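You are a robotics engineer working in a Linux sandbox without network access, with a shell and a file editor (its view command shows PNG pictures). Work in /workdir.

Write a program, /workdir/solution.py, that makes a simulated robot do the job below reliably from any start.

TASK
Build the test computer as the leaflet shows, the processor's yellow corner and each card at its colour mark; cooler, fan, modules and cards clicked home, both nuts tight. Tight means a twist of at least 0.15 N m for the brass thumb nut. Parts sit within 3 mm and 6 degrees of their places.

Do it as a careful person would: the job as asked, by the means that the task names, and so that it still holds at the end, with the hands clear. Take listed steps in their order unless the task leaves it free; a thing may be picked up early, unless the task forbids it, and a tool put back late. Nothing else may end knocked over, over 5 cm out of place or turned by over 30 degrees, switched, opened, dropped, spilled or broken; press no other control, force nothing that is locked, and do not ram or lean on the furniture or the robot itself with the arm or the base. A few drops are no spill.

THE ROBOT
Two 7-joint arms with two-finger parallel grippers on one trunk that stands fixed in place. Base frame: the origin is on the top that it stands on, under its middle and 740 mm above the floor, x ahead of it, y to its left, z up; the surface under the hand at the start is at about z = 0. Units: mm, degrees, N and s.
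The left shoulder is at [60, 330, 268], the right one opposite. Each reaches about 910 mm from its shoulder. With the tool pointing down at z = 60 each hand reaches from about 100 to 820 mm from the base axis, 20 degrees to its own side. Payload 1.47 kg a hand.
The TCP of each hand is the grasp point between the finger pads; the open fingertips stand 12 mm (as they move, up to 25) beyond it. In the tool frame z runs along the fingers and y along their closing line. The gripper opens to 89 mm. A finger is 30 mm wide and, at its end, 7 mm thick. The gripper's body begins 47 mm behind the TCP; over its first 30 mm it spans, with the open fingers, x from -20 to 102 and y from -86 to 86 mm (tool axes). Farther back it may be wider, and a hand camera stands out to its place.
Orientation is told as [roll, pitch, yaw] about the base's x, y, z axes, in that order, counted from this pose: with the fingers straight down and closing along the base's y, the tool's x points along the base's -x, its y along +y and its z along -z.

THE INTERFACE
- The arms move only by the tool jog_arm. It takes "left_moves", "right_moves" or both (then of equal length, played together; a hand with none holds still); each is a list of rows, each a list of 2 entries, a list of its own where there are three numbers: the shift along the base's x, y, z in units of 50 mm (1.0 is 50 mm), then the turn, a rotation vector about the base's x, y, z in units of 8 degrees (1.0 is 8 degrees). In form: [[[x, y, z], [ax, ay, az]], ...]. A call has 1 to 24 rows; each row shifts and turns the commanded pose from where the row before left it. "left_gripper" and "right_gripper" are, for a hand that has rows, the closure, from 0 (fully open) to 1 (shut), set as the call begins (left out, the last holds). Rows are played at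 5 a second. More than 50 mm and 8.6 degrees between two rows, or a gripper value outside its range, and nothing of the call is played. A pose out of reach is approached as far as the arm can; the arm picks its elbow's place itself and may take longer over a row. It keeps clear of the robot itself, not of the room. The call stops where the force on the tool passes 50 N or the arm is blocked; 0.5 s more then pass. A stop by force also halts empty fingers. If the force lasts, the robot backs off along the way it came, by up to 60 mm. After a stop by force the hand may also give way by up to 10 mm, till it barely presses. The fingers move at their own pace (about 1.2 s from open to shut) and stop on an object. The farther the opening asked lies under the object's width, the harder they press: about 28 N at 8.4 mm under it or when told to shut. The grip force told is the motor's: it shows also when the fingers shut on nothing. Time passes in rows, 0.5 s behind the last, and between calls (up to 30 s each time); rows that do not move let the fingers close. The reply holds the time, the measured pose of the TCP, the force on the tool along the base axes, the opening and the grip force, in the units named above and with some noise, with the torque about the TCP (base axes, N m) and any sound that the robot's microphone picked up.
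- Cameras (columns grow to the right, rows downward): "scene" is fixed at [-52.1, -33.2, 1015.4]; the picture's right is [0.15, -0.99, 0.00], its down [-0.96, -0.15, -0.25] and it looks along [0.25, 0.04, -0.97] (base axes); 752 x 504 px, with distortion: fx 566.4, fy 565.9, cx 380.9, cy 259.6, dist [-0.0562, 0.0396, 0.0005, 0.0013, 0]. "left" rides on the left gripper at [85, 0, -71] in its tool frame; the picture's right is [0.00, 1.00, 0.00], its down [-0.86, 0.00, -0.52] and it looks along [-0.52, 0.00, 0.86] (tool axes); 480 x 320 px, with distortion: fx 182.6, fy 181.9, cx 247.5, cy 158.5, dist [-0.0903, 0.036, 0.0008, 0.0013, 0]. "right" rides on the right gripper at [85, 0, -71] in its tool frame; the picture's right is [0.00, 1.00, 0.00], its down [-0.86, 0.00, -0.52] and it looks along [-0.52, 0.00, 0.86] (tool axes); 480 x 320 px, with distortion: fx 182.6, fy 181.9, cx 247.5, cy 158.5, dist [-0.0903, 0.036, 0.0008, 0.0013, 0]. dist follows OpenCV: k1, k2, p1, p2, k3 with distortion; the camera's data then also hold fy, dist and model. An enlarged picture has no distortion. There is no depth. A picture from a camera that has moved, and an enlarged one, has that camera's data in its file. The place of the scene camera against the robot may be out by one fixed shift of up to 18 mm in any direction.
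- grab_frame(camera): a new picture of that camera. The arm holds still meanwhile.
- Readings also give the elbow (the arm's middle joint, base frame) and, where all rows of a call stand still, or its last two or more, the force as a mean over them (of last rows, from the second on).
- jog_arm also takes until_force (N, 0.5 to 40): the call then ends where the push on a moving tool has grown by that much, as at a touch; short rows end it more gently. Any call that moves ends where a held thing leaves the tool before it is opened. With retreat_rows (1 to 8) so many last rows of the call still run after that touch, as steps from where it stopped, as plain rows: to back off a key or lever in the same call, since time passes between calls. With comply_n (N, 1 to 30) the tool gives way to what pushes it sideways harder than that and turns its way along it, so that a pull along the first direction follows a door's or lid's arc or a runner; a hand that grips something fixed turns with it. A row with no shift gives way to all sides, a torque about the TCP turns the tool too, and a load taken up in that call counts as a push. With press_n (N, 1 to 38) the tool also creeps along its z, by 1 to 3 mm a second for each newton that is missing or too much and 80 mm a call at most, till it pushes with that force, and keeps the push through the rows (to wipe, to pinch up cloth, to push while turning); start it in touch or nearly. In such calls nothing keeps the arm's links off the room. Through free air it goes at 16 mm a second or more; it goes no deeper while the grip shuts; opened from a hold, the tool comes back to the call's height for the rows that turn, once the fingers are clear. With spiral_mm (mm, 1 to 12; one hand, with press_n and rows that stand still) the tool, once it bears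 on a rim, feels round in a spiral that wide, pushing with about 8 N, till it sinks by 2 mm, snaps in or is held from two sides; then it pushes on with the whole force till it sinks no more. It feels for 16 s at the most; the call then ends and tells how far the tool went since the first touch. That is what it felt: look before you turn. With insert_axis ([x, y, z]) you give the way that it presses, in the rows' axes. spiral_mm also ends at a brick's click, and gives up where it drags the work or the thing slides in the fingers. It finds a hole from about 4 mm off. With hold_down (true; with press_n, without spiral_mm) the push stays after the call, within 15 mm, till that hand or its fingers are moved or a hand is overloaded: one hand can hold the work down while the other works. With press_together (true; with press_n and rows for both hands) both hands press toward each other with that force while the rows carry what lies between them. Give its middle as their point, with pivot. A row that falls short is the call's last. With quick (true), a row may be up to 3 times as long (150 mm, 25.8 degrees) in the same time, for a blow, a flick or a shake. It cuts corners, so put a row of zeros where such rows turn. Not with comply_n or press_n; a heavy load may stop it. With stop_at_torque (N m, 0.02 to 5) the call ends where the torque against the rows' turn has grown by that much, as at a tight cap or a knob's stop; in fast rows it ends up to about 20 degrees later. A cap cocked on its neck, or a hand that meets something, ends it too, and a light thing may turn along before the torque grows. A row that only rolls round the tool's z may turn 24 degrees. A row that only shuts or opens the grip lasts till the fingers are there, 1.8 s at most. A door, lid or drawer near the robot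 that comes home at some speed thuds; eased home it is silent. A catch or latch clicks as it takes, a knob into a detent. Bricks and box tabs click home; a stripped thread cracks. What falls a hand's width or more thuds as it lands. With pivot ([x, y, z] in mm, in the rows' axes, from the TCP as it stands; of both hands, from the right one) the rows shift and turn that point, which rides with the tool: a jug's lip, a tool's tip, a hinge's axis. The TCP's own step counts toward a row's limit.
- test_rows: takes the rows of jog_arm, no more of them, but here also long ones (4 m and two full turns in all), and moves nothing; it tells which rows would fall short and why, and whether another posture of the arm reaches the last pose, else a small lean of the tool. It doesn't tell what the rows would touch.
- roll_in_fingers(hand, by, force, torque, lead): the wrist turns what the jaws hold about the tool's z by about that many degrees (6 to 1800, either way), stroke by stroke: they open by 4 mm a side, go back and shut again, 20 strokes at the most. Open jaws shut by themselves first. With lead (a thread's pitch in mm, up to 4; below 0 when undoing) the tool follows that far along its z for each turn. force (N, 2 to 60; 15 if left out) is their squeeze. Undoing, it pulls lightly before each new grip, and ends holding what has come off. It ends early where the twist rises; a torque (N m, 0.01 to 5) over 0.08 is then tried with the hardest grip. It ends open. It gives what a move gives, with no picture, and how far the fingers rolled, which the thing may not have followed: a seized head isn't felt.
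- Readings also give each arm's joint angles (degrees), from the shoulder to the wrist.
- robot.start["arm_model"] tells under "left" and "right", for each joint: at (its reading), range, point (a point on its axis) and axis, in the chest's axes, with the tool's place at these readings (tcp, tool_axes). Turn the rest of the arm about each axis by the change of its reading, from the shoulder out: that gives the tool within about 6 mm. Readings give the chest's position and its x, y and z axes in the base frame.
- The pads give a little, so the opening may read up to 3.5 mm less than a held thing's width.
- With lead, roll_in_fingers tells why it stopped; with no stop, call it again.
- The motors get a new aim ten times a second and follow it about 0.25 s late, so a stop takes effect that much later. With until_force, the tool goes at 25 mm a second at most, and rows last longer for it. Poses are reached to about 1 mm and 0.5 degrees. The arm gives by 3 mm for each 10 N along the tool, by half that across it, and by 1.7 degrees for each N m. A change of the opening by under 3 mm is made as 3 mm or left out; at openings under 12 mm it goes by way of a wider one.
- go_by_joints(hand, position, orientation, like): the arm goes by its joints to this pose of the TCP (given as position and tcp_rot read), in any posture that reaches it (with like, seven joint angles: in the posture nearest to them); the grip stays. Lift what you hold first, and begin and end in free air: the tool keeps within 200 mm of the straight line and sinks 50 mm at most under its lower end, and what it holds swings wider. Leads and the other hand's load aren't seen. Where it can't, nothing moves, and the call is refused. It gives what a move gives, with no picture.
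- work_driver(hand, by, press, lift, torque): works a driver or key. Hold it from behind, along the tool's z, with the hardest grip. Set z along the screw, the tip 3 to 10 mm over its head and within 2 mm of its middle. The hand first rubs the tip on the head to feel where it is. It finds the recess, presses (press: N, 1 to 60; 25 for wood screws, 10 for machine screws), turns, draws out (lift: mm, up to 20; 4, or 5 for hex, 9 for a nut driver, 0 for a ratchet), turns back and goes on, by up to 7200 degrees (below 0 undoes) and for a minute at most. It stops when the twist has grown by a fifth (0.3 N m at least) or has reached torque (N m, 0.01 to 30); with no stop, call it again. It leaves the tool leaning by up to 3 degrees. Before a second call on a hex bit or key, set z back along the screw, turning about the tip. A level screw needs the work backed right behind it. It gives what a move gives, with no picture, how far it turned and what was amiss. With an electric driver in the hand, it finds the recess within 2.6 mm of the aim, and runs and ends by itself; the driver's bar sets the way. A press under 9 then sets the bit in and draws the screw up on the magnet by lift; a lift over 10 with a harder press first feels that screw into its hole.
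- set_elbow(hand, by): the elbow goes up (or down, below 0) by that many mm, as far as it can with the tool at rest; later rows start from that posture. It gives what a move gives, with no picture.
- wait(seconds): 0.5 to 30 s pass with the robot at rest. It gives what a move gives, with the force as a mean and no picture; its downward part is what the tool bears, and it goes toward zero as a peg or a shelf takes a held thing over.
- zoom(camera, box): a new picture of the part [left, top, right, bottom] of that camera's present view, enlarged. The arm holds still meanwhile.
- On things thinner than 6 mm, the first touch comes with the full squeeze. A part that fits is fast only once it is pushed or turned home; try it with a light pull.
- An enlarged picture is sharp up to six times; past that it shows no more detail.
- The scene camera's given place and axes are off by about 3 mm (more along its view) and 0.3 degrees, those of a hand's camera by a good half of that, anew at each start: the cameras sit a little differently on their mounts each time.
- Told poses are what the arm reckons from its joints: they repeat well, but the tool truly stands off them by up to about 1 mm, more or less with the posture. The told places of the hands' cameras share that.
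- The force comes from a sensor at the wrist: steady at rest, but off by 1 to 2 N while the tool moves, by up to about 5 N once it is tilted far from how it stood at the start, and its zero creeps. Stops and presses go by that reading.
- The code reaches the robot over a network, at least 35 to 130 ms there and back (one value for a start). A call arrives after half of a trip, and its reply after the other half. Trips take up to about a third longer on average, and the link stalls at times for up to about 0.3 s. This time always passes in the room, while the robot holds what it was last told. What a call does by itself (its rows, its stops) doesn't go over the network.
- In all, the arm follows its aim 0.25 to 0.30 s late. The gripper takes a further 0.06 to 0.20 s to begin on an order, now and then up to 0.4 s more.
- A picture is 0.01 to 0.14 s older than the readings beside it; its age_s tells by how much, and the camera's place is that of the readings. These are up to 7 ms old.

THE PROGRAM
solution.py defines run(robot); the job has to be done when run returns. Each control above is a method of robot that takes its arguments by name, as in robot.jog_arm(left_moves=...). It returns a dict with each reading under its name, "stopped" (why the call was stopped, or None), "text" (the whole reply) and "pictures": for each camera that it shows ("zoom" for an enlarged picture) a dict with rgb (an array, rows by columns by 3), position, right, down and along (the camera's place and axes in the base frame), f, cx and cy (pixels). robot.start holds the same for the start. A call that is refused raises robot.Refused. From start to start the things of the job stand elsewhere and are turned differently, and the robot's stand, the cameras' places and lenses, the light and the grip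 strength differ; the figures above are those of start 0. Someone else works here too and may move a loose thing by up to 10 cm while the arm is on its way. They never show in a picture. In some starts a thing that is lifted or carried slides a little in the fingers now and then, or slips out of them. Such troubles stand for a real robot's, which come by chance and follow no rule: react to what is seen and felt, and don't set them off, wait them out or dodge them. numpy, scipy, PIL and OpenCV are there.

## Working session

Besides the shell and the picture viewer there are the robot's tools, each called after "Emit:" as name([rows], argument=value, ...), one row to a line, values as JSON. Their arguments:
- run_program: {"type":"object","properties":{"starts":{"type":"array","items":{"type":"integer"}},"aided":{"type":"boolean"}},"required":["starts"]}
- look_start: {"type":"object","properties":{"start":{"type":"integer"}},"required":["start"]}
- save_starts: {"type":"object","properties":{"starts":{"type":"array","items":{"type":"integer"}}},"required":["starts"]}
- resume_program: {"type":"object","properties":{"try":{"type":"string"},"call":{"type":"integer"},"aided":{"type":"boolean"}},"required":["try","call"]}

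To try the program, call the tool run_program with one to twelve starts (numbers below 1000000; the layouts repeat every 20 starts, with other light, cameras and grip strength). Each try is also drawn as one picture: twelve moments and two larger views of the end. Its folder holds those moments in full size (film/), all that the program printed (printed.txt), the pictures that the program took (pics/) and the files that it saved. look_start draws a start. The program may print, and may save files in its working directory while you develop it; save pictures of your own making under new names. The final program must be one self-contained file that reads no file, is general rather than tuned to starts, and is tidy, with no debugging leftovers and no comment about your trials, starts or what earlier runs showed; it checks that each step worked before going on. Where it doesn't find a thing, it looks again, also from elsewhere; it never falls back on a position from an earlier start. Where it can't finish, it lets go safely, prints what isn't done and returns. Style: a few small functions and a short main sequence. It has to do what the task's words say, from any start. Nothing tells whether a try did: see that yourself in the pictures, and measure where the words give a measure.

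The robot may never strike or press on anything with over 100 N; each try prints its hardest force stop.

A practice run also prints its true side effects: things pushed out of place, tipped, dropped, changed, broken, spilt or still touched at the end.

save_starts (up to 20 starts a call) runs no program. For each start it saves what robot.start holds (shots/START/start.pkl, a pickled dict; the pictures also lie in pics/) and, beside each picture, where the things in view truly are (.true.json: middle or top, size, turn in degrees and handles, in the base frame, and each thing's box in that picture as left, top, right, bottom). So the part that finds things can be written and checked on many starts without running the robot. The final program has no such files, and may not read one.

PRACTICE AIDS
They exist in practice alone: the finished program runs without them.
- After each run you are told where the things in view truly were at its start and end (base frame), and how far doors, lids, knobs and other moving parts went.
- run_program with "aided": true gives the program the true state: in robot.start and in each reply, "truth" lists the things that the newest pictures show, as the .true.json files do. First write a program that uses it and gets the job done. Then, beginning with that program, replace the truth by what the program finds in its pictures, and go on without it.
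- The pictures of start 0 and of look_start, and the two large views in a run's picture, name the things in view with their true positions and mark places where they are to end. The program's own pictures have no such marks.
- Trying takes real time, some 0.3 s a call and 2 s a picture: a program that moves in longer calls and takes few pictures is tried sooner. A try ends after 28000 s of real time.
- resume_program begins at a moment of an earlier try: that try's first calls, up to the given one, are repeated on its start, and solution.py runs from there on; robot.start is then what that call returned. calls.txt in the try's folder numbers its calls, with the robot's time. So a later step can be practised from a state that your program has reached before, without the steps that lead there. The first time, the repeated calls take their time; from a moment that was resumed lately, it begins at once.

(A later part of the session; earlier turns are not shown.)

```bash
cd /workdir && cat src/e_* src/f_*
```

```text
# ---------------------------------------------------------------- moving

CEILING = 128    # nothing on the table but the leaflet reaches this height
OPEN = 89
TOO_TIGHT = -4   # the least margin that an arm can work with
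TABLE = (np.eye(4), box((-300, 900), (-900, 900), (-100, 0))[None])
LOW_AIR = (np.eye(4), box((-300, 900), (-900, 900), (-100, CEILING))[None])
STILL = [[0, 0, 0], [0, 0, 0]]


def camera_of(picture):
    camera = frame(picture['position'])
    camera[:3, :3] = np.c_[picture['right'], picture['down'], picture['along']]
    return camera


def above(tool, part=None, place=None):
    """The tool's pose, raised till it, and a part at this place in it, hang clear of everything."""
    points = np.r_[hand_skin(18), apply(place, part.shape.skin) if part else np.zeros((0, 3))]
    return raised(tool, max(CEILING + 15 - apply(tool, points)[:, 2].min(), 0))


class Arm:
    def __init__(self, robot, side, room):
        self.robot, self.side, self.room = robot, side, room
        self.chain, self.refused = Chain(robot.start, side), []
        self.read(robot.start)
        self.pose[:3, :3] = self.chain.tcp[:3, :3]
        self.aim, self.lens = self.pose, robot.start['pictures'][side]
        self.told_mount = self.mount = inv(self.pose) @ camera_of(self.lens)

    def read(self, reply):
        self.reply, self.gap = reply, reply[self.side + '_finger_gap']
        heard = ''.join(line for line in reply['text'].splitlines() if line.startswith('heard'))
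        self.room.clicks += heard.count('snap') + heard.count('click') - heard.count('pop')
        self.joints = np.array(reply[self.side + '_joint angles'])
        self.force = np.array(reply[self.side + '_contact_force'])
        turn = Rotation.from_euler('xyz', reply[self.side + '_tcp_rot'], degrees=True)
        self.pose = frame(reply[self.side + '_position'], turn.as_rotvec(degrees=True)) @ DOWN

    def call(self, control, **arguments):
        self.read(getattr(self.robot, control)(**arguments))
        return self.reply['stopped']

    def play(self, rows, gap=None, **options):
        if gap is not None:
            options[self.side + '_gripper'] = float(np.clip(1 - gap / OPEN, 0, 1))
        return self.call('jog_arm', **{self.side + '_moves': rows}, **options)

    def jog(self, goal, pace=30, **options):
        """Goes straight to the goal, pace mm to a row; tells why it stopped, if it did."""
        shift, turn = goal[:3, 3] - self.aim[:3, 3], turn_between(self.aim, goal)
        count = int(np.clip(max(np.linalg.norm(shift) / pace, np.linalg.norm(turn) / 6) + 1, 1, 22))
        stopped = self.play([[list(shift / count / 50), list(turn / count / 8)]] * count + [STILL] * 2, **options)
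        self.aim = self.pose if stopped else goal
        return stopped

    def glide(self, goal, pace=30, within=1.2, **options):
        """Goes straight to the goal, and corrects till the hand is within so many mm of it."""
        for _ in range(5):
            if self.jog(goal, pace, **options):
                raise Trouble(f'the {self.side} hand met something')
            miss = np.linalg.norm(self.pose[:3, 3] - goal[:3, 3])
            if miss < within and np.linalg.norm(turn_between(self.pose, goal)) < 0.5:
                return
            self.aim = self.pose
        if miss > within + 1.5:
            raise Trouble(f'the {self.side} hand was held up')

    def touch(self, goal, force=4):
        """Goes slowly toward the goal till something pushes back; tells how far above the goal it ended."""
        self.jog(goal, 2, until_force=force)
        return self.pose[2, 3] - goal[2, 3]

    def yield_through(self, rows, **options):
        """Plays rows in which the hand gives way to what it touches."""
        stopped = self.play(rows, **options)
        self.aim = self.pose
        return stopped

    def press(self, force, rows, **options):
        """Pushes straight down with this force while so many rows pass. The push stays."""
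        self.yield_through([STILL] * rows, press_n=force, insert_axis=[0, 0, -1], **options)

    def feel_round(self):
        """Presses lightly and feels round in a spiral till what the hand holds sinks in."""
        self.press(10, 4, spiral_mm=4)

    def relax(self):
        self.press(1, 6, comply_n=1)

    def twist(self, angle, **options):
        """Turns the hand clockwise with what it grips; tells whether the torque stopped it almost at once."""
        start, count = self.pose, int(angle / 6)
        stopped = self.yield_through([[[0, 0, 0], [0, 0, -angle / count / 8]]] * count, comply_n=1.5, **options)
        return 'torque' in (stopped or '') and np.linalg.norm(turn_between(start, self.pose)) < 20

    def rise(self):
        """Goes straight up, gently at first, till the fingers and what they hold are clear of everything."""
        top = above(self.aim, self.load(), self.load() and self.load().place)
        if top[2, 3] > self.aim[2, 3] + 5:
            self.jog(backed(self.aim, min(20, top[2, 3] - self.aim[2, 3])), 6)
            self.glide(frame(self.aim[:3, 3] * (1, 1, 0) - top[:3, 3] * (1, 1, 0)) @ top, within=3)

    def grip(self, gap):
        self.play([STILL] * int(4 + abs(gap - self.gap) / 12), gap)

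    def bear_down(self, force, floor, rock=0):
        """Pushes down, ever harder up to this force, till a click is heard or the hand is at the floor.

        The hand rocks by so many mm along its x. The push slants toward the shoulder, since the loaded arm bends
        away from it, and gives way to what pushes it sideways. It ends early if the hand skids. The push stays.
        """
        start, unloaded, push = self.pose[:3, 3], self.force, np.zeros(3)
        inward = unit((self.chain.points[0] - start) * (1, 1, 0))
        swing = np.diff(np.sin(np.linspace(0, 2 * np.pi, 9)))[:, None] * rock * unit(self.pose[:3, 0] * (1, 1, 0))
        while push[2] < force and self.pose[2, 3] > floor and self.room.clicks < 1:
            shift = 3 * (0.4 * inward - UP) + 0.35 * push * (1, 1, 0)
            stopped = self.play([[list(row / 50), [0, 0, 0]] for row in shift / 8 + swing] + [STILL] * 2)
            self.aim, push = self.pose if stopped else frame(shift) @ self.aim, self.force - unloaded
            if stopped or np.linalg.norm((self.pose[:3, 3] - start)[:2]) > 4:
                return

    def ease(self):
        """Takes the strain off the hand where it stands."""
        self.jog(self.pose, 3)

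    def load(self):
        return next((thing for thing in self.room.things if thing.base is self), None)

    def margins(self, joints, solids):
        """How much room each posture leaves the arm, in mm beyond what it needs."""
        chain, other = self.chain, self.room.other(self)
        balls, links = chain.balls(joints), (chain.owner > 0) & (chain.owner < 6)
        shunned = chain.owner < (6 if other.load() and not other.load().ready else 7)    # hands may meet to pass a part
        return np.min([chain.own_clearance(balls) - 15, 3 * (chain.slack(joints) - 4),
                       ball_gaps(balls, chain.radii, other.chain.balls(other.joints[None])[:, shunned], chain.radii[shunned]) - 15,
                       (balls[..., 1] - chain.radii).min(1) - self.room.wall,
                       (distance_to(solids, balls[:, links]) - chain.radii[links]).min(1) - 10,
                       *(3 * np.abs(joints - posture)[:, :6].max(1) - 45 for posture in self.refused)], 0)

    def follow(self, joints, poses):
        """Where these postures end as the hand goes through the poses, and their least margins on the way."""
        margins, solids = np.full(len(joints), 35.), [TABLE, STAND, self.room.leaflet] + self.room.solids()[:1]
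        for pose in poses:
            joints, reached = self.chain.solve(pose, joints, 10)
            bent = 2 * (joints[:, [3, 5]] - (35, 15)).min(1)
            forward = ((160, 130) - np.abs(joints[:, [0, 2]])).min(1) / 2
            margins = np.min([margins, self.margins(joints, solids), bent, forward, np.where(reached, 35, -1e3)], 0)
        return joints, margins

    def posture_for(self, poses):
        """The posture at the first pose from which the hand best goes through the others, and its margin."""
        joints = self.chain.postures(poses[-1])
        if not len(joints):
            return None, -1e3
        joints, margins = self.follow(joints, poses[::-1])
        best = (margins - 0.04 * np.abs(joints[:, 2]) - 0.01 * np.abs(joints - self.joints).sum(1)).argmax()
        return joints[best], margins[best]

    def route(self, posture):
        """Postures on the way to this one, between which the joints can turn evenly without touching anything."""
        load, solids = self.load(), [LOW_AIR, self.room.leaflet]
        points = hand_skin(round(self.gap), 60)
        if load:
            points = np.r_[points, apply(load.place, skin(load.shape.boxes, 60))]

        def room_at(path):
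            return np.minimum(self.margins(path, solids), distance_to(solids, placed(self.chain.tools(path), points)).min(1))

        def is_free(start, end):
            room = room_at(np.linspace(start, end, int(np.abs(end - start).max() / 6) + 2))
            return room.min() >= min(room[0] - 2, room[-1] - 2, 8)

        def extended(ways, stop):
            nearest = sorted(ways, key=lambda way: 40 * len(way) + np.abs(way[-1] - stop).max())[:3]
            return next((way + [stop] for way in nearest if is_free(way[-1], stop)), None)

        if is_free(self.joints, posture):
            return [posture]
        trees = [[self.joints]], [[posture]]
        for spread in np.linspace(5, 50, 1000):
            stop = self.joints + (posture - self.joints) * random.uniform(0.2, 0.8) + random.normal(size=7) * spread * 0.6
            stop[[1, 3]] -= spread * random.uniform(0, 0.6)
            if stop[5] > 15 and room_at(stop[None])[0] > 8:
                out, back = ways = [extended(tree, stop) for tree in trees]
                if out and back:
                    return out[1:] + back[-2::-1]
                for tree, way in zip(trees, ways):
                    tree.extend([way] if way else [])
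        raise Trouble(f'the {self.side} arm has no free way')

    def travel(self, posture, goal):
        """Goes through the free air above the work to this posture, which has the hand at the goal."""
        stops, steps = [self.joints] + self.route(posture), []
        for a, b in zip(stops, stops[1:]):
            steps.extend(np.linspace(a, b, int((np.abs(b - a) / (60, 40, 60, 40, 60, 40, 150)).max()) + 2)[1:])
        for like, pose in zip(steps, [*self.chain.tools(np.array(steps))[:-1], goal]):
            angles = Rotation.from_matrix((pose @ DOWN)[:3, :3]).as_euler('xyz', degrees=True)
            try:
                stopped = self.call('go_by_joints', hand=self.side, position=list(pose[:3, 3]), orientation=list(angles),
                                    like=list(like))
            except self.robot.Refused:
                self.refused.append(like)
                raise
            self.aim = self.pose if stopped else pose
            if stopped:
                raise Trouble(f'the {self.side} arm was stopped on its way')

    def go(self, goal):
        posture, margin = self.posture_for([goal])
        if margin < 0:
            raise Trouble(f'the {self.side} arm cannot get there')
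        self.travel(posture, goal)

    def park(self):
        """Goes high over its side of the table, with the shoulder turned as far out of the way as the room allows."""
        place = upright(345, -350 * self.chain.mirror, 500, 180) @ DOWN
        if np.abs(self.aim - place).max() > 1e-6:
            joints, margins = self.follow(self.chain.postures(place), [place])
            self.travel(joints[(10 * np.minimum(margins, 0) - np.abs(joints[:, 0] - 65)).argmax()], place)

    def look(self, point, span):
        """An enlarged picture that shows about span mm to either side of the point."""
        x, y, depth = apply(inv(self.pose @ self.mount), point)
        half = np.clip(self.lens['f'] * span / depth, 27, 159) * np.array([1.5, 1])
        bend = 1 - 0.06 * min((x * x + y * y) / depth ** 2, 1)
        middle = np.array([x, y]) / depth * bend * self.lens['f'] + (self.lens['cx'], self.lens['cy'])
        middle = np.clip(middle, half, (480, 320) - half)
        picture = self.robot.zoom(camera=self.side, box=[*(middle - half), *(middle + half)])['pictures']['zoom']
        self.pose = camera_of(picture) @ inv(self.told_mount)
        return View(picture, self.pose @ self.mount, [(self.pose, hand_boxes(self.gap))])

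    def look_twice(self, point, *spans):
        """For each span, two views of the point from either side of where the hand is."""
        pairs = [[self.aim @ frame((0, aside, 0)) for aside in pair] for pair in ((-25, 25), (-40, 0), (40, 0))]
        views = []
        for pose in max(pairs, key=lambda pair: min(self.follow(self.joints[None], pair)[1][0], 10)):
            self.glide(pose, within=3)
            views.append([self.look(point, span) for span in spans])
        return list(zip(*views))

    def calibrate(self):
        """Finds the camera's true place on the hand from its view of the open fingers."""
        views = [self.look(apply(self.pose, (0, y, 0)), 22) for y in (-47, 47)]
        for view in views:
            view.hand = []
        seen, share, _ = fit(FINGERS, views, Guess(self.pose, self.pose, (2, 2, 2, 0.2, 0.02, 0.2)), [])
        if share > 0.7:
            self.mount = inv(seen) @ self.pose @ self.mount


# ---------------------------------------------------------------- the things of the job

NOWHERE = upright(0, 0, -2000)
STROKE = 120    # how far the wrist turns a nut at a time


class Thing:
    """A thing with its place on what carries it: another thing, a hand, or None for the room."""

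    def __init__(self, name, shape, base=None, place=NOWHERE):
        self.name, self.shape, self.base, self.place = name, shape, base, place

    @property
    def pose(self):
        return self.place if self.base is None else self.base.pose @ self.place

    @property
    def middle(self):
        return apply(self.pose, self.shape.middle)

    @property
    def found(self):
        return self.pose[2, 3] > -1000

    def set(self, pose, base):
        self.base, self.place = base, pose if base is None else inv(base.pose) @ pose


def is_edgewise(grip):
    """Whether the fingers close on a part's top and bottom."""
    return abs(grip[2, 1]) > 0.8


@dataclass
class Kind:
    shape: Shape
    widths: tuple       # along its x, y and z, where the fingers can close on it
    tips: tuple         # heights on the part for the fingertips, the firmest first
    grip_yaws: tuple
    pitch: int          # how far the hand may lean about its closing line
    seat_yaws: tuple    # the turns in which it fits
    entry: float        # from first touching its seat to home
    force: float = 0    # the most that it may take to click home

    def __post_init__(self):
        self.is_board = 0 < self.widths[0] < 4
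        self.width = self.widths[0 if self.is_board else 1]
        self.core = -self.widths[2] / 2 * UP if self.is_board else self.shape.middle

    def width_in(self, grip):
        return self.widths[np.abs(grip[:3, 1]).argmax()]

    def opening_for(self, grip):
        return self.width_in(grip) + (17 if self.shape is CARD and not is_edgewise(grip) else 10)

    def grips(self):
        """The tool's poses in which the part can be fitted, each after its worth."""
        pitches, asides = range(-self.pitch, self.pitch + 1, 10), (0, -15, 15) if self.is_board else (0,)
        for tips, yaw, pitch, aside in itertools.product(self.tips, self.grip_yaws, pitches, asides):
            pads = upright(0, aside, tips + 13 * abs(np.sin(np.radians(pitch))), yaw) @ DOWN @ frame(turn=(0, pitch, 0))
            worth = 80 - 0.5 * abs(pitch) - 20 * self.tips.index(tips) - abs(aside)
            yield worth, pads @ frame((0, 0, -fingertip(self.width)))


KINDS = {'processor': Kind(PROCESSOR, (45, 45, 4.6), (-2.5, -0.5), (0, 180), 0, (0,), 6),
         'cooler': Kind(COOLER, (52, 52, 0), (3, 12), (0, 180), 20, (0, 180), 9, 30),
         'fan': Kind(FAN, (50, 50, 12), (1.5, 5), (0, 90, 180, 270), 20, (0, 90, 180, 270), 7.5, 30),
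         'regulator': Kind(REGULATOR, (1.6, 66, 42), (-13, -9), (90, 270), 30, (0,), 7, 22),
         'memory module': Kind(MEMORY, (3.6, 0, 31), (-22, -17), (90, 270), 40, (-90, 90), 6, 22),
         'card': Kind(CARD, (1.6, 0, 70), (-16, -11), (90, 270), 30, (0,), 9, 22),
         'clamp bar': Kind(BAR, (0, 14, 8), (1,), (0, 180), 20, (0, 180), 19.5),
         'nut': Kind(NUT, (24, 24, 15), (1, 5.5), range(0, 360, 30), 0, range(0, 360, 30), 12)}


class Part(Thing):
    def __init__(self, kind, seat, holder=None, home=NOWHERE):
        super().__init__(kind, KINDS[kind].shape, holder, home)
        self.kind, self.seat, self.done, self.last_seen = KINDS[kind], seat, False, None
        self.ready, self.failed = False, []    # whether it can be fitted as it is held; grips that came to nothing

    @property
    def foot(self):
        return upright(0, 0, self.shape.skin[:, 2].min() + 3)

    @property
    def bed(self):
        return apply(self.pose, self.shape.hull)[:, 2].min()

    @property
    def gripped_pose(self):
        """Its pose once the fingers have shut on it: a board that leans in its slot stands up."""
        foot, rights = self.pose @ self.foot, self.kind.is_board and tilt_of(self.pose) < 7
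        return upright(*foot[:3, 3], yaw_of(foot)) @ inv(self.foot) if rights else self.pose

    def lose(self):
        self.last_seen = self.middle if self.found else self.last_seen
        self.set(NOWHERE, None)


class Room:
    def __init__(self, robot):
        self.robot, self.chassis = robot, Thing('chassis', CHASSIS)
        chips, cards = self.holders = Thing('chip holder', CHIP_HOLDER), Thing('card holder', CARD_HOLDER)
        self.parts = [
            Part('processor', (*SOCKET, 24), chips, upright(-60, -10, 20)),
            Part('cooler', (*SOCKET, 28.5), chips, upright(-45, 62, 21)),
            Part('fan', (*SOCKET, 58.3), chips, upright(12, -10, 14)),
            Part('regulator', (*REGULATOR_SLOT, 59), chips, upright(70, 58, 54)),
            *(Part('memory module', (*slot, 48), chips, upright(-35, y, 43.3, -90))
              for slot, y in zip(MEMORY_SLOTS, (-66, -98))),
            *(Part('card', seat, cards, upright(x, -8.5, 84.3)) for seat, x in zip(CARD_SEATS, (-75, -30, 15))),
            Part('clamp bar', (*np.mean(STUDS, 0), 98.2), cards, upright(70, -3, 19, 90)),
            *(Part('nut', (*stud, 106)) for stud in STUDS)]
        self.things = [self.chassis, *self.holders, *self.parts]
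        self.clicks = 0    # catches that have taken since the last part was done, less those that have let go
        self.arms = [Arm(robot, side, self) for side in ('right', 'left')]
        self.marks, self.before = {}, {}    # the card seat for each colour; each hand's last wide view
        self.put_leaflet(420, 0)

    def put_leaflet(self, front, yaw):
        self.leaflet = upright(front, 0, 0, yaw) @ frame(turn=(0, 26, 0)), box((0, 200), (-330, 420), (0, 300))[None]

    @property
    def wall(self):
        """How far to the right the arms may go: the wall stands beyond the stand, and beyond all that is on the table."""
        return min(-505, *(part.middle[1] - 45 for part in self.parts))

    def other(self, arm):
        return self.arms[arm is self.arms[0]]

    def solids(self, *without):
        return [(thing.pose, thing.shape.boxes) for thing in self.things if thing.found and thing not in without]

    def obstacles(self, *without):
        return self.solids(*without) + COLUMNS + [STAND, self.leaflet]

    def hand_room(self, tool, gap, part):
        """How far a hand that has come down to this pose keeps from everything but the part."""
        solids = near(self.solids(part) + [TABLE, STAND, self.leaflet], tool[:3, 3], 200)
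        roughly = distance_to(solids, apply(tool, hand_skin(gap))).min()
        if roughly < -2:
            return roughly
        way = [backed(tool, distance) for distance in (0, 15, 30, 50, 80)]
        points = np.concatenate([apply(pose, hand_skin(gap, 12)) for pose in way[:3:2]])
        others = np.concatenate([apply(thing.pose, thing.shape.skin) for thing in self.things if thing is not part])
        others = others[(np.linalg.norm(others - tool[:3, 3], axis=1) < 170) & (others[:, 2] > points[:, 2].min() - 8)]
        hands = [(pose, hand_boxes(gap)) for pose in way]
        return min(distance_to(solids, points).min(), distance_to(hands, others).min(initial=99))


def approach(room, arm, part, pose, grip, turns=()):
    """How much room the arm has to hold the part at this pose, and to turn it so; and the posture to come from."""
    tool = pose @ grip
    way = [above(backed(tool, 50), part, inv(grip)), backed(tool, 50), tool]
    space = 5 + 10 * room.hand_room(tool, part.kind.width_in(grip) + 10, part)
    if space < 2 * TOO_TIGHT:
        return space, None
    posture, margin = arm.posture_for(way + [pose @ upright(0, 0, 0, turn) @ grip for turn in turns])
    return min(margin, space), posture


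def best_seat(room, arm, part, grip):
    """The room that the arm has at the seat, the posture to come from, and the part's pose on the chassis."""
    best = -1e4, None, None
    for yaw in part.kind.seat_yaws:
        seat, turns = upright(*part.seat, yaw), (-STROKE / 2, -STROKE) if part.shape is NUT else ()
        margin, posture = approach(room, arm, part, room.chassis.pose @ seat, grip, turns)
        best = max(best, (margin, posture, seat), key=by_worth)
        if margin > 30:
            break
    return best
```

```bash
cd /workdir && cat src/g_*
```

```text
# ---------------------------------------------------------------- finding the things

MAP = np.dstack(np.mgrid[0:620:4, -600:600:4]).astype(float)    # places on the table
GREEN, BLUE = (100, 175), (185, 230)                            # hues
BOARD_TURNS = [np.outer(range(-40, 41, 20), (0, 1, 0)), 180 * np.eye(3)] * 2    # a board looks much alike after these
LIKELY = 0.1                                                    # how surely a loose part must be recognised


def measure(room, thing, views, doubt, pivot=None):
    """Corrects the thing's pose from the views; tells whether it was there."""
    pivot = frame(thing.middle) if pivot is None else pivot
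    match = fit(thing.shape, views, Guess(thing.pose, pivot, doubt), room.solids(thing))
    if match.share > SURE:
        thing.set(match.pose, thing.base)
    return match.share > SURE


def measure_waiting(room, part, views, doubt):
    """Measures a part that waits to be picked; a board may lean either way in its slot."""
    if part.base in room.arms:
        return measure(room, part, views, (doubt, 1, 1, 0.5, doubt + 1, doubt + 1), part.pose @ frame(part.kind.core))
    if part.kind.is_board and part.base:
        return measure(room, part, views, (doubt / 1.5, doubt / 1.5, 0.3, 0.2, 3, doubt / 3), part.pose @ part.foot)
    askew = 2 if len(views) > 1 and not part.base else 0.3
    return measure(room, part, views, (doubt, doubt, askew, askew / 2, askew / 2, doubt))


def overlook(room):
    """Parks the arms and takes a wide view from each."""
    for thing in room.chassis, *room.holders:
        if thing.found:
            thing.place = upright(*thing.place[:2, 3], 0, yaw_of(thing.place))
    for arm in sorted(room.arms, key=lambda arm: arm.pose[1, 3] * arm.chain.mirror):
        arm.park()
    return {arm: arm.look((300, -170 * arm.chain.mirror, 0), 290) for arm in room.arms}


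def nearest_first(room, point):
    return sorted(room.arms, key=lambda arm: np.linalg.norm(arm.pose[:3, 3] - point))


def balanced(view):
    """The view's picture without its colour cast, taking the table for grey."""
    return (view.rgb * 128 / np.median(view.rgb, (0, 1))).astype(np.float32)


def has_hue(rgb, hues):
    hue, saturation, _ = cv2.split(cv2.cvtColor(rgb, cv2.COLOR_RGB2HSV))
    return (hues[0] < hue) & (hue < hues[1]) & (saturation > 0.15)


def mapped(view, picture, height):
    """A picture of the view laid out on the map, as if all that it shows were at this height."""
    spots = view.project(np.dstack([MAP, np.full(MAP.shape[:2], height)])).astype(np.float32)
    return cv2.remap(picture.astype(np.float32), spots, None, cv2.INTER_LINEAR)


def rectangles(views, hues, plate, count):
    """Poses in which a plate, given as a box, best covers what has these hues."""
    mask = np.max([mapped(view, has_hue(balanced(view), hues), plate[2] + plate[5]) for view in views], 0)
    around, scores = np.dstack(np.mgrid[-180:181:4, -180:181:4]), []
    for yaw in range(0, 180, 3):
        out = (np.abs(around @ upright(0, 0, 0, yaw)[:2, :2]) - plate[3:5]).max(2)
        scores.append(cv2.filter2D(mask, -1, 2. * (out < 0) - (out < 12), borderType=cv2.BORDER_CONSTANT))
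    scores = np.array(scores)
    for _ in range(count):
        turn, *cell = np.unravel_index(scores.argmax(), scores.shape)
        scores[:, np.linalg.norm(MAP - MAP[*cell], axis=2) < 170] = 0
        for quarter in range(4):
            yield upright(*MAP[*cell], 0, 3 * turn + 90 * quarter) @ frame(-plate[:3] * (1, 1, 0))


def locate(room, thing, wide):
    """Finds the chassis or a holder, where it was or else by its colour."""
    def check(arm):
        view = arm.look(thing.pose[:3, 3], 170)
        seen = measure(room, thing, [view], (3, 3, 3, 0.1, 0.1, 1.5))
        thing.place = upright(*view.ground(view.project(thing.pose[:3, 3]), 0), yaw_of(thing.pose))
        return seen

    if thing.found and check(nearest_first(room, thing.middle)[0]):
        return
    loaded = Shape(thing.shape.boxes, [thing.shape.edges] + [
        turned(part.shape.edges[::3], part.place) for part in room.parts if part.base is thing])
    plate = (GREEN, CHASSIS.boxes[1], 1) if thing is room.chassis else (BLUE, thing.shape.boxes[0], 2)
    matches = [fit(loaded, [wide[nearest_first(room, pose[:3, 3])[0]]], Guess(pose, pose, (6, 6, 3, 0.1, 0.1, 3)), [])
               for pose in rectangles(wide.values(), *plate)]
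    thing.place = max(matches, key=lambda match: match.share).pose
    if not any(map(check, nearest_first(room, thing.middle))):
        thing.place = NOWHERE
        raise Trouble(f'the {thing.name} is not to be seen')


def sharp(view):
    """Where the view has clear edges."""
    smooth = np.log(cv2.GaussianBlur(balanced(view), (0, 0), 0.8) + 20)
    return cv2.morphologyEx(smooth, cv2.MORPH_GRADIENT, np.ones((3, 3))).max(2) > 0.2


def locate_leaflet(room, wide):
    """Takes the nearest long edge across the far side of the table for the leaflet's foot."""
    edges = np.max([mapped(view, sharp(view) & ~view.cover(room.solids(), 6), 0) for view in wide.values()], 0)
    points, lines = MAP[(edges > 0.3) & (MAP[..., 0] > 360)], [(600, 0, 0)]
    for yaw in range(-10, 11):
        counts = np.bincount((points @ (1, np.tan(np.radians(yaw))) // 4).astype(int))
        lines += [(4 * k, yaw, counts[k]) for k in np.flatnonzero(counts > 45)[:3]]
    nearest = min(lines)[0]
    room.put_leaflet(*max((line for line in lines if line[0] < nearest + 30), key=lambda line: line[2] - line[0] / 2)[:2])


def main_colour(views, points, solids):
    """Which of red, green and blue (0, 1 or 2) the points show most."""
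    colours = np.concatenate([view.colours(points[view.shows(points, solids)]) for view in views])
    if len(colours) < 3:
        raise Trouble('a colour is not to be seen')
    return np.median(colours - colours.mean(1, keepdims=True), 0).argmax()


def read_marks(room):
    middles = [apply(room.chassis.pose, (*mark.mean(0), 15.5)) for mark in MARKS]
    views = [arm.look(middles[1], 150) for arm in room.arms]
    for view in views:
        seen = fit(CHASSIS, [view], Guess(room.chassis.pose, room.chassis.pose, (3, 3, 0.3, 0.1, 0.1, 0.5)), [])
        view.move(room.chassis.pose @ inv(seen.pose))
    spread = np.c_[np.r_[circle(0, 0, 2), circle(0, 0, 4)], np.zeros(24)]
    marks = {main_colour(views, middle + spread, room.solids()): seat for middle, seat in zip(middles, CARD_SEATS)}
    if len(marks) < 3:
        raise Trouble('the colour marks cannot be told apart')
    room.marks = marks


def changes(view, before):
    """Where the view differs from an earlier one from about the same place."""
    spots = np.dstack(np.meshgrid(*map(np.arange, view.rgb.shape[1::-1])))
    source = before.project(view.ground(spots, 15)).astype(np.float32)
    now, then = (np.log(cv2.GaussianBlur(rgb, (0, 0), 0.7) + 30) for rgb in (
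        balanced(view), cv2.remap(balanced(before), source, None, cv2.INTER_LINEAR, borderMode=cv2.BORDER_REPLICATE)))
    return np.maximum(now - cv2.dilate(then, np.ones((3, 3))), cv2.erode(then, np.ones((3, 3))) - now).max(2) > 0.15


def unexplained(room, view, before):
    """Where the view shows something that is not accounted for."""
    odd = sharp(view) & ~view.cover(room.obstacles(), 3)
    for holder in room.holders:
        bare = view.cover([(holder.pose, holder.shape.boxes[:1])], -3) & ~view.cover(room.solids(holder), 5)
        odd |= bare & ~has_hue(cv2.GaussianBlur(balanced(view), (0, 0), 1), BLUE)
    if before:
        odd |= changes(view, before) & view.cover(room.solids(), 3)
    filled = cv2.morphologyEx(odd.astype(np.uint8), cv2.MORPH_CLOSE, np.ones((5, 5)))
    return cv2.morphologyEx(filled, cv2.MORPH_OPEN, np.ones((5, 5)))


def suspects(room, view, before):
    """The places and radii of the things in the view that are not accounted for."""
    blobs = cv2.dilate(unexplained(room, view, before), np.ones((7, 7)))
    for contour in cv2.findContours(blobs, cv2.RETR_EXTERNAL, cv2.CHAIN_APPROX_SIMPLE)[0]:
        middle, radius = cv2.minEnclosingCircle(view.ground(contour[:, 0], 15)[:, :2].astype(np.float32))
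        if -50 < middle[0] < 640 and abs(middle[1]) < 620:
            yield np.r_[middle, 15], radius - 6


def recognise(room, part, views, place):
    """How surely the part lies near the place, in any way, from 0 to 1; and its likeliest pose."""
    shape, solids, slack, eye = part.shape, room.solids(part), 1 + part.shape.radius / 15, views[0].eye
    twins = [other.middle for other in room.parts if other.shape is shape and other is not part]

    def refit(pose, views):
        pivot = frame(apply(pose, shape.middle) - eye) @ views[0].camera
        pose, share, least = fit(shape, views, Guess(pose, pivot, (slack, slack, 6, 7, 7, 7)), solids)
        sight = unit(apply(pose, shape.middle) - eye)
        alone = all(np.linalg.norm(np.cross(twin - eye, sight)) > 9 for twin in twins)
        usual = 1 if tilt_of(pose) < 25 or shape is NUT else 0.85
        return alone * usual * (share + least) / 2 * np.mean([contrast(view, shape, pose) for view in views]) ** 2, pose

    poses = likely_poses(shape, views[0], place, 5 + 7 * slack, part.bed if part.found else 8)
    poses = [pose for _, pose in sorted((refit(pose, views[:1]) for pose in poses), key=by_worth)[-8:]]
    best = max((refit(pose, views) for pose in poses + [part.pose] * int(part.found)), key=by_worth)
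    for turns in BOARD_TURNS if part.kind.is_board else ():
        poses = [best[1] @ frame(part.kind.core, turn) @ frame(-part.kind.core) for turn in turns]
        best = max(best, *(refit(pose, views) for pose in poses), key=by_worth)
    return best


def put_at_rest(room, part, pose, view, doubt=12):
    """Takes this for the loose part's pose: on what lies under it, and the right way round of those that look alike."""
    middle = apply(pose, part.shape.middle)
    if part.shape is BAR and tilt_of(pose) > 90:
        pose = pose @ frame((0, 0, 8), (180, 0, 0))
    if part.shape is REGULATOR and wrong_face(pose, view):
        pose = pose @ upright(0, 0, 0, 180)
    if tilt_of(pose) < 7:
        pose = upright(*middle, yaw_of(pose)) @ frame(-part.shape.middle)
    points, away = apply(pose, part.shape.hull), unit(middle - view.eye)
    steps, solids = np.linspace(-doubt, doubt, 97), near(room.solids(part) + [TABLE], middle, part.shape.radius + 15)
    gaps = np.array([distance_to(solids, points + step * away).min() for step in steps])
    part.set(frame(steps[(np.abs(gaps) + 0.1 * np.abs(steps)).argmin()] * away) @ pose, None)
    if part.shape is NUT:
        part.place = part.pose @ upright(0, 0, 0, np.degrees(np.arctan2(pose[2, 1], pose[2, 0])))
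    if part.shape is PROCESSOR and tilt_of(pose) < 60:
        part.place = part.pose @ upright(0, 0, 0, 90 * yellow_corner(part, view))


def wrong_face(pose, view):
    """Whether the regulator clearly shows its bare back where this pose has its row of components, or the reverse."""
    row, bare = (view.colours(apply(pose, np.linspace((0, -28, z), (0, 28, z))))[:, 0] for z in (-26, -7))
    facing_eye = unit(apply(inv(pose), view.eye))[0]
    return abs(facing_eye) > 0.5 and (facing_eye < 0) != (np.mean(row < 0.7 * bare) > 0.2)


def yellow_corner(part, view):
    """By how many quarter turns the processor's yellow corner is off the one where it is taken to be."""
    patch = np.c_[circle(-17.3, -17.3, 1.2), np.full(12, 2.6)]
    corners = [view.colours(apply(part.pose @ upright(0, 0, 0, 90 * k), patch)) for k in range(4)]
    return np.argmax([np.median(colours[:, 1] - colours[:, 2]) for colours in corners])


def search_from(room, part, wide, before):
    """Looks closer at what these wide views show, the likeliest first; tells whether the part is there."""
    last, places = room.holders[0].middle if part.last_seen is None else part.last_seen, []
    for arm, view in wide.items():
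        for place, radius in suspects(room, view, before.get(arm)):
            size = np.exp(-abs(np.log(max(radius, 1) / part.shape.radius)))
            far = np.linalg.norm(place - last) / 2 + np.linalg.norm(place - view.eye)
            if size > 0.35:
                places.append((far - 400 * size, min(1.5 * size, 1), arm, place))
    best = LIKELY, None, None
    for _, size, arm, place in sorted(places, key=by_worth)[:8]:
        view = arm.look(place, max(85, part.shape.radius + 25))
        worth, pose = recognise(room, part, [view], place)
        best = max(best, (worth * size, pose, view), key=by_worth)
        if best[0] > 0.35:
            break
    if best[2]:
        put_at_rest(room, part, *best[1:])
    return part.found


def search_elsewhere(room, part):
    """Looks for the part from other places than where the arms are parked."""
    for arm, (x, y) in itertools.product(room.arms, ((300, 0), (380, -200), (380, 200), (480, -60))):
        try:
            arm.go(upright(x, y * arm.chain.mirror, 420, 180) @ DOWN)
        except Trouble:
            continue
        found = search_from(room, part, {arm: arm.look(arm.pose[:3, 3] * (0.85, 1, 0), 290)}, {})
        arm.park()
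        if found:
            return
    raise Trouble('it is not to be seen')


def survey(room):
    """Finds the chassis, the holders, the leaflet and the parts that wait to be fitted."""
    for arm in room.arms:
        if arm.mount is arm.told_mount and arm.gap > OPEN - 1:
            arm.calibrate()
    wide = overlook(room)
    for thing in room.chassis, *room.holders:
        locate(room, thing, wide)
    locate_leaflet(room, wide)
    if not room.marks:
        read_marks(room)
    waiting = [part for part in room.parts if part.base not in (room.chassis, *room.arms)]
    for part in waiting:
        if not part.found or not any(is_there(room, arm, part) for arm in nearest_first(room, part.middle)):
            part.lose()
    for part in sorted(waiting, key=lambda part: (part.shape is NUT, part.shape is COOLER)):
        if not part.found:
            search_from(room, part, wide, room.before)


def is_there(room, arm, part):
    view = arm.look(part.middle, max(85, part.shape.radius + 25))
    if not measure_waiting(room, part, [view], 3):
        return False
    if part.shape is PROCESSOR and yellow_corner(part, view):
        put_at_rest(room, part, part.pose, view)
    return True


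def inspect(room, part):
    """Finds out from close by just how a loose part lies."""
    def choices():
        points, solids = apply(part.pose, random.choice(part.shape.skin, 60)), room.obstacles(part)
        for arm, yaw, back in itertools.product(room.arms, range(0, 360, 45), (30, -40, 120)):
            hover = upright(*part.middle[:2], 175 + part.shape.radius, yaw) @ DOWN @ frame((back, 0, 0))
            posture, margin = arm.posture_for([hover])
            hidden = hidden_by(solids, (hover @ arm.mount)[:3, 3], points + 2 * UP).mean()
            yield margin - abs(back - 30) / 8 - 30 * hidden + random.uniform(0, 8), arm, hover, posture

    worth, arm, hover, posture = max(choices(), key=by_worth)
    if worth < -40:
        raise Trouble('it is out of reach')
    arm.travel(posture, hover)
    arm.grip(OPEN)
    views, = arm.look_twice(part.middle, part.shape.radius + 30)
    worth, pose = recognise(room, part, views, part.middle)
    if worth < LIKELY:
        raise Trouble('it is not where it was')
    put_at_rest(room, part, pose, views[0], 4)
```

```bash
cd /workdir && cat src/h_*
```

```text
# ---------------------------------------------------------------- taking the parts

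LEANS = range(-30, 76, 5)    # about the closing line; above 0 the hand's camera is on the upper side


def holds(arm, width):
    return max(0.87 * width - 2, 0.7) < arm.gap < width + 3


def leaning(heading, roll, lean):
    """A tool's turn from the bearing and slope of its closing line, and its lean about that line."""
    return frame(turn=(0, 0, heading - 90)) @ frame(turn=(roll, 0, 0)) @ DOWN @ frame(turn=(0, lean, 0))


def pinches(part):
    """Grips across any side of a loose part. The deep, central ones from which it can be righted are worth most."""
    kind, pose, bed, radius = part.kind, part.pose, part.bed, part.shape.radius
    for axis in random.choice(np.flatnonzero(kind.widths), 6000):
        spin = upright(0, 0, 0, random.uniform(0, 360) if part.shape is NUT else 0)
        line, width = (pose @ spin)[:3, axis] * random.choice((-1, 1)), kind.widths[axis]
        askew, lean, tip = random.choice((0, random.uniform(-22, 22))), random.uniform(-32, 65), fingertip(width)
        roll = np.degrees(np.arcsin(line[2].clip(-1, 1))) + askew
        if abs(roll) > 45:
            continue
        tool = frame(apply(pose, kind.core)) @ leaning(np.degrees(np.arctan2(line[1], line[0])), roll, lean)
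        tool = tool @ frame((random.normal() * (0.35 * radius + 3), 0, 15 - tip))
        tool = backed(tool, max(bed + 1.5 - lowest(tool, width + 5), 0) + max(random.normal() * 0.4 * radius, 0))
        x, y, z = apply(inv(tool) @ pose, part.shape.hull).T
        between, pressed = y[(np.abs(x) < 17) & (z < tip + 1)], y[(np.abs(x) < 12) & (z < tip - 2)]
        if len(pressed) and np.ptp(pressed) > 0.8 * width and np.ptp(between) < width + 5 and z.min() > -44:
            grip = inv(pose) @ tool @ frame((0, (between.min() + between.max()) / 2, 0))
            x, _, z = apply(inv(grip), part.shape.middle)
            pitch, sideways = np.degrees([np.arctan2(grip[2, 0], -grip[2, 2]), np.arcsin(grip[2, 1].clip(-1, 1))])
            left = 0 if kind.is_board else max(LEANS[0] - pitch, pitch - 55, abs(sideways))
            worth = 3 * min(tip - z, 12) - abs(x) + 1.5 * x * grip[2, 0] - left - 0.1 * abs(pitch) * (not kind.is_board)
            yield worth - 0.2 * abs(lean) - abs(askew) - 0.5 * abs(roll), grip


def edge_grips(part):
    """Grips across a lying board, level or at its slant, and to one side so that the other hand has room."""
    half, far = -part.kind.core[2], min(38, part.shape.boxes[0, 4] - 11)
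    for aside, roll, pitch in itertools.product({-far, -22, 22, far}, (-90, 90), (-90, 90)):
        tips = part.pose @ frame(part.kind.core + (0, aside, 0), (roll, 0, 0)) @ frame(turn=(0, pitch, 0))
        slant, level = tilt_of(tips @ DOWN), upright(*tips[:3, 3], yaw_of(tips @ DOWN)) @ DOWN
        for worth, pose in (-slant, tips), (5 - slant, raised(level, -half * abs(tips[2, 1]) * (slant > 8))):
            if slant < (45 if pose is tips else 20):
                yield worth + abs(aside) / 2, inv(part.pose) @ pose @ frame((0, 0, -fingertip(2 * half)))


def grips_beside(part, held):
    """The grips for fitting a board that keep clear of a hand that holds it so."""
    hand, fingers = [(held, hand_boxes(part.kind.width_in(held)))], hand_skin(20, 8)
    return [(worth, grip) for worth, grip in part.kind.grips() if distance_to(hand, apply(grip, fingers)).min() > 3]


def room_onward(room, arm, part, grip):
    """The room at the seat for this grip, or for the other hand if the part has to be passed to it."""
    if not is_edgewise(grip):
        return best_seat(room, arm, part, grip)[0]
    return 25 * any(best_seat(room, room.other(arm), part, second)[0] > 0 for _, second in grips_beside(part, grip))


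def best_grip(room, part, grips, arms, for_seat=True):
    """The arm, grip and first posture that leave most room at the part, and at its seat if it is to go there."""
    best, pose = (-1e3, None), part.gripped_pose
    for worth, grip in sorted(grips, key=by_worth, reverse=True):
        if worth < best[0]:
            break
        shut = 5 + 10 * room.hand_room(pose @ grip, part.kind.width_in(grip) + 2, part)
        for arm in arms:
            failures = sum(arm is other and alike(pose @ grip, tool) for other, tool in part.failed)
            most = worth - 0.02 * abs(pose[1, 3] - arm.chain.points[0, 1]) - 12 * failures
            needed = max(25 + best[0] - most, TOO_TIGHT)
            if needed < min(25, shut):
                margin, posture = approach(room, arm, part, pose, grip)
                if for_seat and margin > needed:
                    margin = min(margin, room_onward(room, arm, part, grip))
                if margin > needed:
                    best = most + min(margin, shut, 25) - 25, (arm, grip, posture)
    return best[1]


def reach_for(room, part, arm, grip, posture):
    """Closes in on the part, looking again at each stage, till the fingers are round it."""
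    def tool():
        return part.gripped_pose @ grip

    views, deeper = [], 8 * (part.kind.is_board and is_edgewise(grip))    # down till they touch beside a lying board
    note('pick', arm.side, 'tilt', tilt_of(part.pose), 'tool tilt', tilt_of(tool() @ DOWN), 'mid', apply(inv(grip), part.shape.middle)) #DEV
    arm.travel(posture, above(backed(tool(), 50), part, inv(grip)))
    arm.grip(part.kind.opening_for(grip))
    clear = min(apply(part.pose, part.shape.skin)[:, 2].max() + 12 - lowest(tool(), arm.gap), 50)
    for span, doubt in (40, 3), (5, 1):
        views.append(arm.look(part.middle, part.shape.span + span))
        if not measure_waiting(room, part, views, doubt):
            raise Trouble('it is not where it was')
        arm.glide(backed(tool(), clear), until_force=8)
    arm.glide(backed(tool(), 3), within=0.7, until_force=6)
    if arm.touch(backed(tool(), -deeper)) > 2.5 + deeper:
        raise Trouble('the fingers met something')
    if deeper:
        note('edge', (inv(tool()) @ arm.pose)[:3, 3], arm.force) #DEV
        arm.jog(backed(arm.pose, fingertip(part.kind.width_in(grip)) - fingertip(arm.gap) - 1))


def pick(room, part, arm, grip, posture):
    part.failed.append((arm, part.gripped_pose @ grip))
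    reach_for(room, part, arm, grip, posture)
    arm.grip(0)
    if not holds(arm, part.kind.width_in(grip)):
        raise Trouble('the fingers missed it')
    part.failed.pop()
    part.base, part.place = arm, frame((inv(arm.pose) @ part.gripped_pose @ grip)[:3, 3] * (1, 0, 1)) @ inv(grip)


def free_spots(room, part):
    """Places on the table with much room round them and in easy reach of both hands, each after its worth."""
    spots = MAP[35:115:5, 50:251:5].reshape(-1, 2) @ np.eye(2, 3) + 5 * UP
    free = distance_to(room.obstacles(part), spots) - part.shape.radius
    away = np.linalg.norm(spots[:, None, :2] - [arm.chain.points[0, :2] for arm in room.arms], axis=2)
    worth = np.minimum(free, 70) - 0.3 * np.maximum(np.abs(away - 480) - 170, 0).sum(1) - 1e3 * (free < 15)
    for _ in range(8):
        best = worth.argmax()
        yield worth[best], spots[best] * (1, 1, 0)
        worth[np.linalg.norm(spots - spots[best], axis=1) < 50] -= 100


def lay_down(room, arm, part):
    """Sets the held part on a free place of the table: a board as flat as the hand can, any other as upright."""
    def choices():
        spots = list(free_spots(room, part))
        for lean, roll in itertools.product(LEANS, (0, -40, 40)):
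            tool = leaning(90, roll, lean)
            pose = tool @ part.place
            bottom = apply(pose, part.shape.hull)[:, 2].min()
            drop = max(bottom + 1.5 - lowest(tool, arm.gap), 0)
            tilt = np.degrees(np.arccos(min(abs(pose[2, 0]), 1))) if part.kind.is_board else tilt_of(pose)
            tool = frame(-apply(pose, part.shape.middle) * (1, 1, 0) + (drop - bottom) * UP) @ tool
            for (worth, spot), yaw in itertools.product(spots, range(0, 360, 30)):
                yield worth / 3 - tilt - drop - 0.1 * abs(lean) - 0.4 * abs(roll), upright(*spot, yaw) @ tool

    for _, tool in sorted(choices(), key=by_worth, reverse=True):
        margin, posture = approach(room, arm, part, tool @ part.place, inv(part.place))
        if margin > 12:
            break
    else:
        raise Trouble('there is no room to set it down')
    note('lay', tool[:3, 3], 'tool tilt', tilt_of(tool @ DOWN), 'part tilt', tilt_of(tool @ part.place), 'margin', margin) #DEV
    arm.travel(posture, above(backed(tool, 50), part, part.place))
    arm.glide(backed(tool, 25), within=3, until_force=8)
    arm.touch(backed(tool, -3), 2.5)
    part.set(part.pose, None)
    arm.grip(arm.gap + 12)
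    arm.rise()


def hand_over(room, giver, part):
    """Passes a board that is held by its edges to the other hand, which takes its faces; else lays it down."""
    held, mirror = inv(part.place), giver.chain.mirror
    slant = frame(turn=(-45 * mirror, 0, 0)) @ upright(0, 0, 0, 90 * mirror * np.sign(held[0, 2]))
    meetings = [upright(340, 0, 290, yaw) @ slant @ held for yaw in (0, -15, 15, -30, 30)]
    margin, meeting = max(((min(giver.posture_for([tool])[1], 20), tool) for tool in meetings), key=by_worth)
    if margin > 0:
        giver.go(meeting)
    choice = margin > 0 and best_grip(room, part, grips_beside(part, held), [room.other(giver)])
    if not choice:
        return lay_down(room, giver, part)
    try:
        pick(room, part, *choice)
        part.ready = True
    finally:
        idle = room.other(part.base)
        idle.grip(idle.gap + 14)
        idle.jog(idle.aim @ frame((0, 0, -110)), 15)
        idle.park()


def pushes(room, part):
    """Pushes that take a loose part toward where there is more room: worth, the tool's pose, and the shift."""
    solids, radius, bed = near(room.obstacles(part) + [TABLE], part.middle, 200), part.shape.radius, part.bed
    points, middle = apply(part.pose, part.shape.skin), part.middle
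    funnel = np.concatenate([np.c_[circle(*middle[:2], 0.7 * radius + 8 + height / 2), np.full(12, bed + height)]
                             for height in (4, 25, 50, 80)])
    for heading in range(0, 360, 15):
        lane = upright(*middle[:2], 0, heading)
        shifts, (x, y, z) = np.arange(0, 51, 5)[:, None] * lane[:3, 0], apply(inv(lane), points).T
        sunk = (distance_to(solids, points + 2.5 * UP + shifts[:, None]) < 0).sum(1)
        shifts = shifts[:np.argmax(np.r_[sunk > sunk[0] + 1, True]) + 1]
        worths = np.minimum(distance_to(solids, funnel + shifts[:, None]), 20).mean(1) + np.arange(len(shifts)) / 4
        worths -= np.linalg.norm(middle + shifts - (330, 0, 0), axis=1) / 20
        for _ in range(60):
            tool = leaning(random.uniform(0, 360), *random.normal(size=2) * (12, 15))
            aside, height = random.normal() * 0.3 * radius, bed + max(0.5, random.uniform(-0.3, 0.8) * (z.max() - bed))
            tool[1:3, 3] = aside - fingertip(0) * tool[1, 2], height - lowest(tool, 0)
            hand, met = apply(tool, hand_skin(0, 30)), (np.abs(y - aside) < 20) & (z > height + 0.5)
            if (met & (np.abs(y - aside) < 8)).any():
                tool[0, 3] = x[met].min() - 2.5 - hand[hand[:, 2] < z.max() + 5, 0].max()
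                free = distance_to(solids, apply(lane @ tool, hand_skin(0)) + shifts[:, None]).min(1) > 0
                steps = np.argmin(np.r_[free, False]) - 1
                if steps > 1:
                    yield worths[steps] - abs(aside) / 10 - tilt_of(tool @ DOWN) / 20, lane @ tool, shifts[steps]


def push(room, part, choices):
    """Makes the best of these pushes for which an arm has room, with its shut fingertips."""
    def untried_worth(choice):
        return choice[0] - 2 * sum(alike(choice[1], tool) for _, tool in part.failed)

    for (_, tool, shift), arm in itertools.product(sorted(choices, key=untried_worth, reverse=True), room.arms):
        way = [above(tool), tool, frame(shift / 2) @ tool, frame(shift) @ tool]
        if all(room.hand_room(pose, 0, part) > 0 for pose in way[1:]):
            posture, margin = arm.posture_for(way)
            if margin > 5:
                break
    else:
        raise Trouble('no hand can get at it')
    note('push', arm.side, shift, 'tool tilt', tilt_of(tool @ DOWN), 'z', lowest(tool, 0) - part.bed) #DEV
    part.failed.append((arm, tool))
    arm.travel(posture, way[0])
    arm.grip(0)
    arm.glide(raised(tool, 10), until_force=6)
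    arm.touch(raised(tool, -1.5), 2.5)
    start = arm.pose
    arm.jog(frame(shift) @ arm.aim, 3, until_force=5)
    arm.jog(frame(-2 * unit(shift)) @ arm.aim)
    part.set(frame((arm.pose - start)[:3, 3] * (1, 1, 0)) @ part.pose, part.base)
    note('pushed', (arm.pose - start)[:3, 3]) #DEV
    arm.rise()


def is_stuck(room, part):
    """Whether a loose part has something over it, or has withstood the last two tries."""
    way = apply(part.pose, part.shape.skin) + np.arange(25, 100, 3)[:, None, None] * UP
    in_slot = part.kind.is_board and tilt_of(part.pose) < 7
    return not in_slot and (len(part.failed) % 3 == 2 or distance_to(room.solids(part), way).min() < -2.5)


def fetch(room, part):
    """Picks the part up, if possible in a grip in which it can be fitted; failing that, pushes it elsewhere."""
    if not part.found:
        search_elsewhere(room, part)
    if part.base is None:
        inspect(room, part)
    room.before, is_board = overlook(room), part.kind.is_board
    if part.base is None and is_stuck(room, part):
        return push(room, part, pushes(room, part))
    choice = tilt_of(part.pose) < (60 if is_board else 30) and best_grip(room, part, part.kind.grips(), room.arms)
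    part.ready = bool(choice)
    choice = choice or is_board and best_grip(room, part, edge_grips(part), room.arms)
    choice = choice or best_grip(room, part, pinches(part), room.arms, for_seat=False)
    if not choice:
        return push(room, part, pushes(room, part) if part.base is None else [])
    pick(room, part, *choice)
    part.base.rise()
    if not holds(part.base, part.kind.width_in(choice[1])):
        raise Trouble('it slipped out')


def take(room, part):
    """Gets the part into a hand, in a grip in which it can be fitted; first rights, moves or passes it if need be."""
    for _ in range(9):
        if part.base not in room.arms:
            fetch(room, part)
        elif part.ready:
            return
        elif part.kind.is_board and is_edgewise(inv(part.place)):
            hand_over(room, part.base, part)
        else:
            lay_down(room, part.base, part)
    raise Trouble('it cannot be got into a good grip')
```

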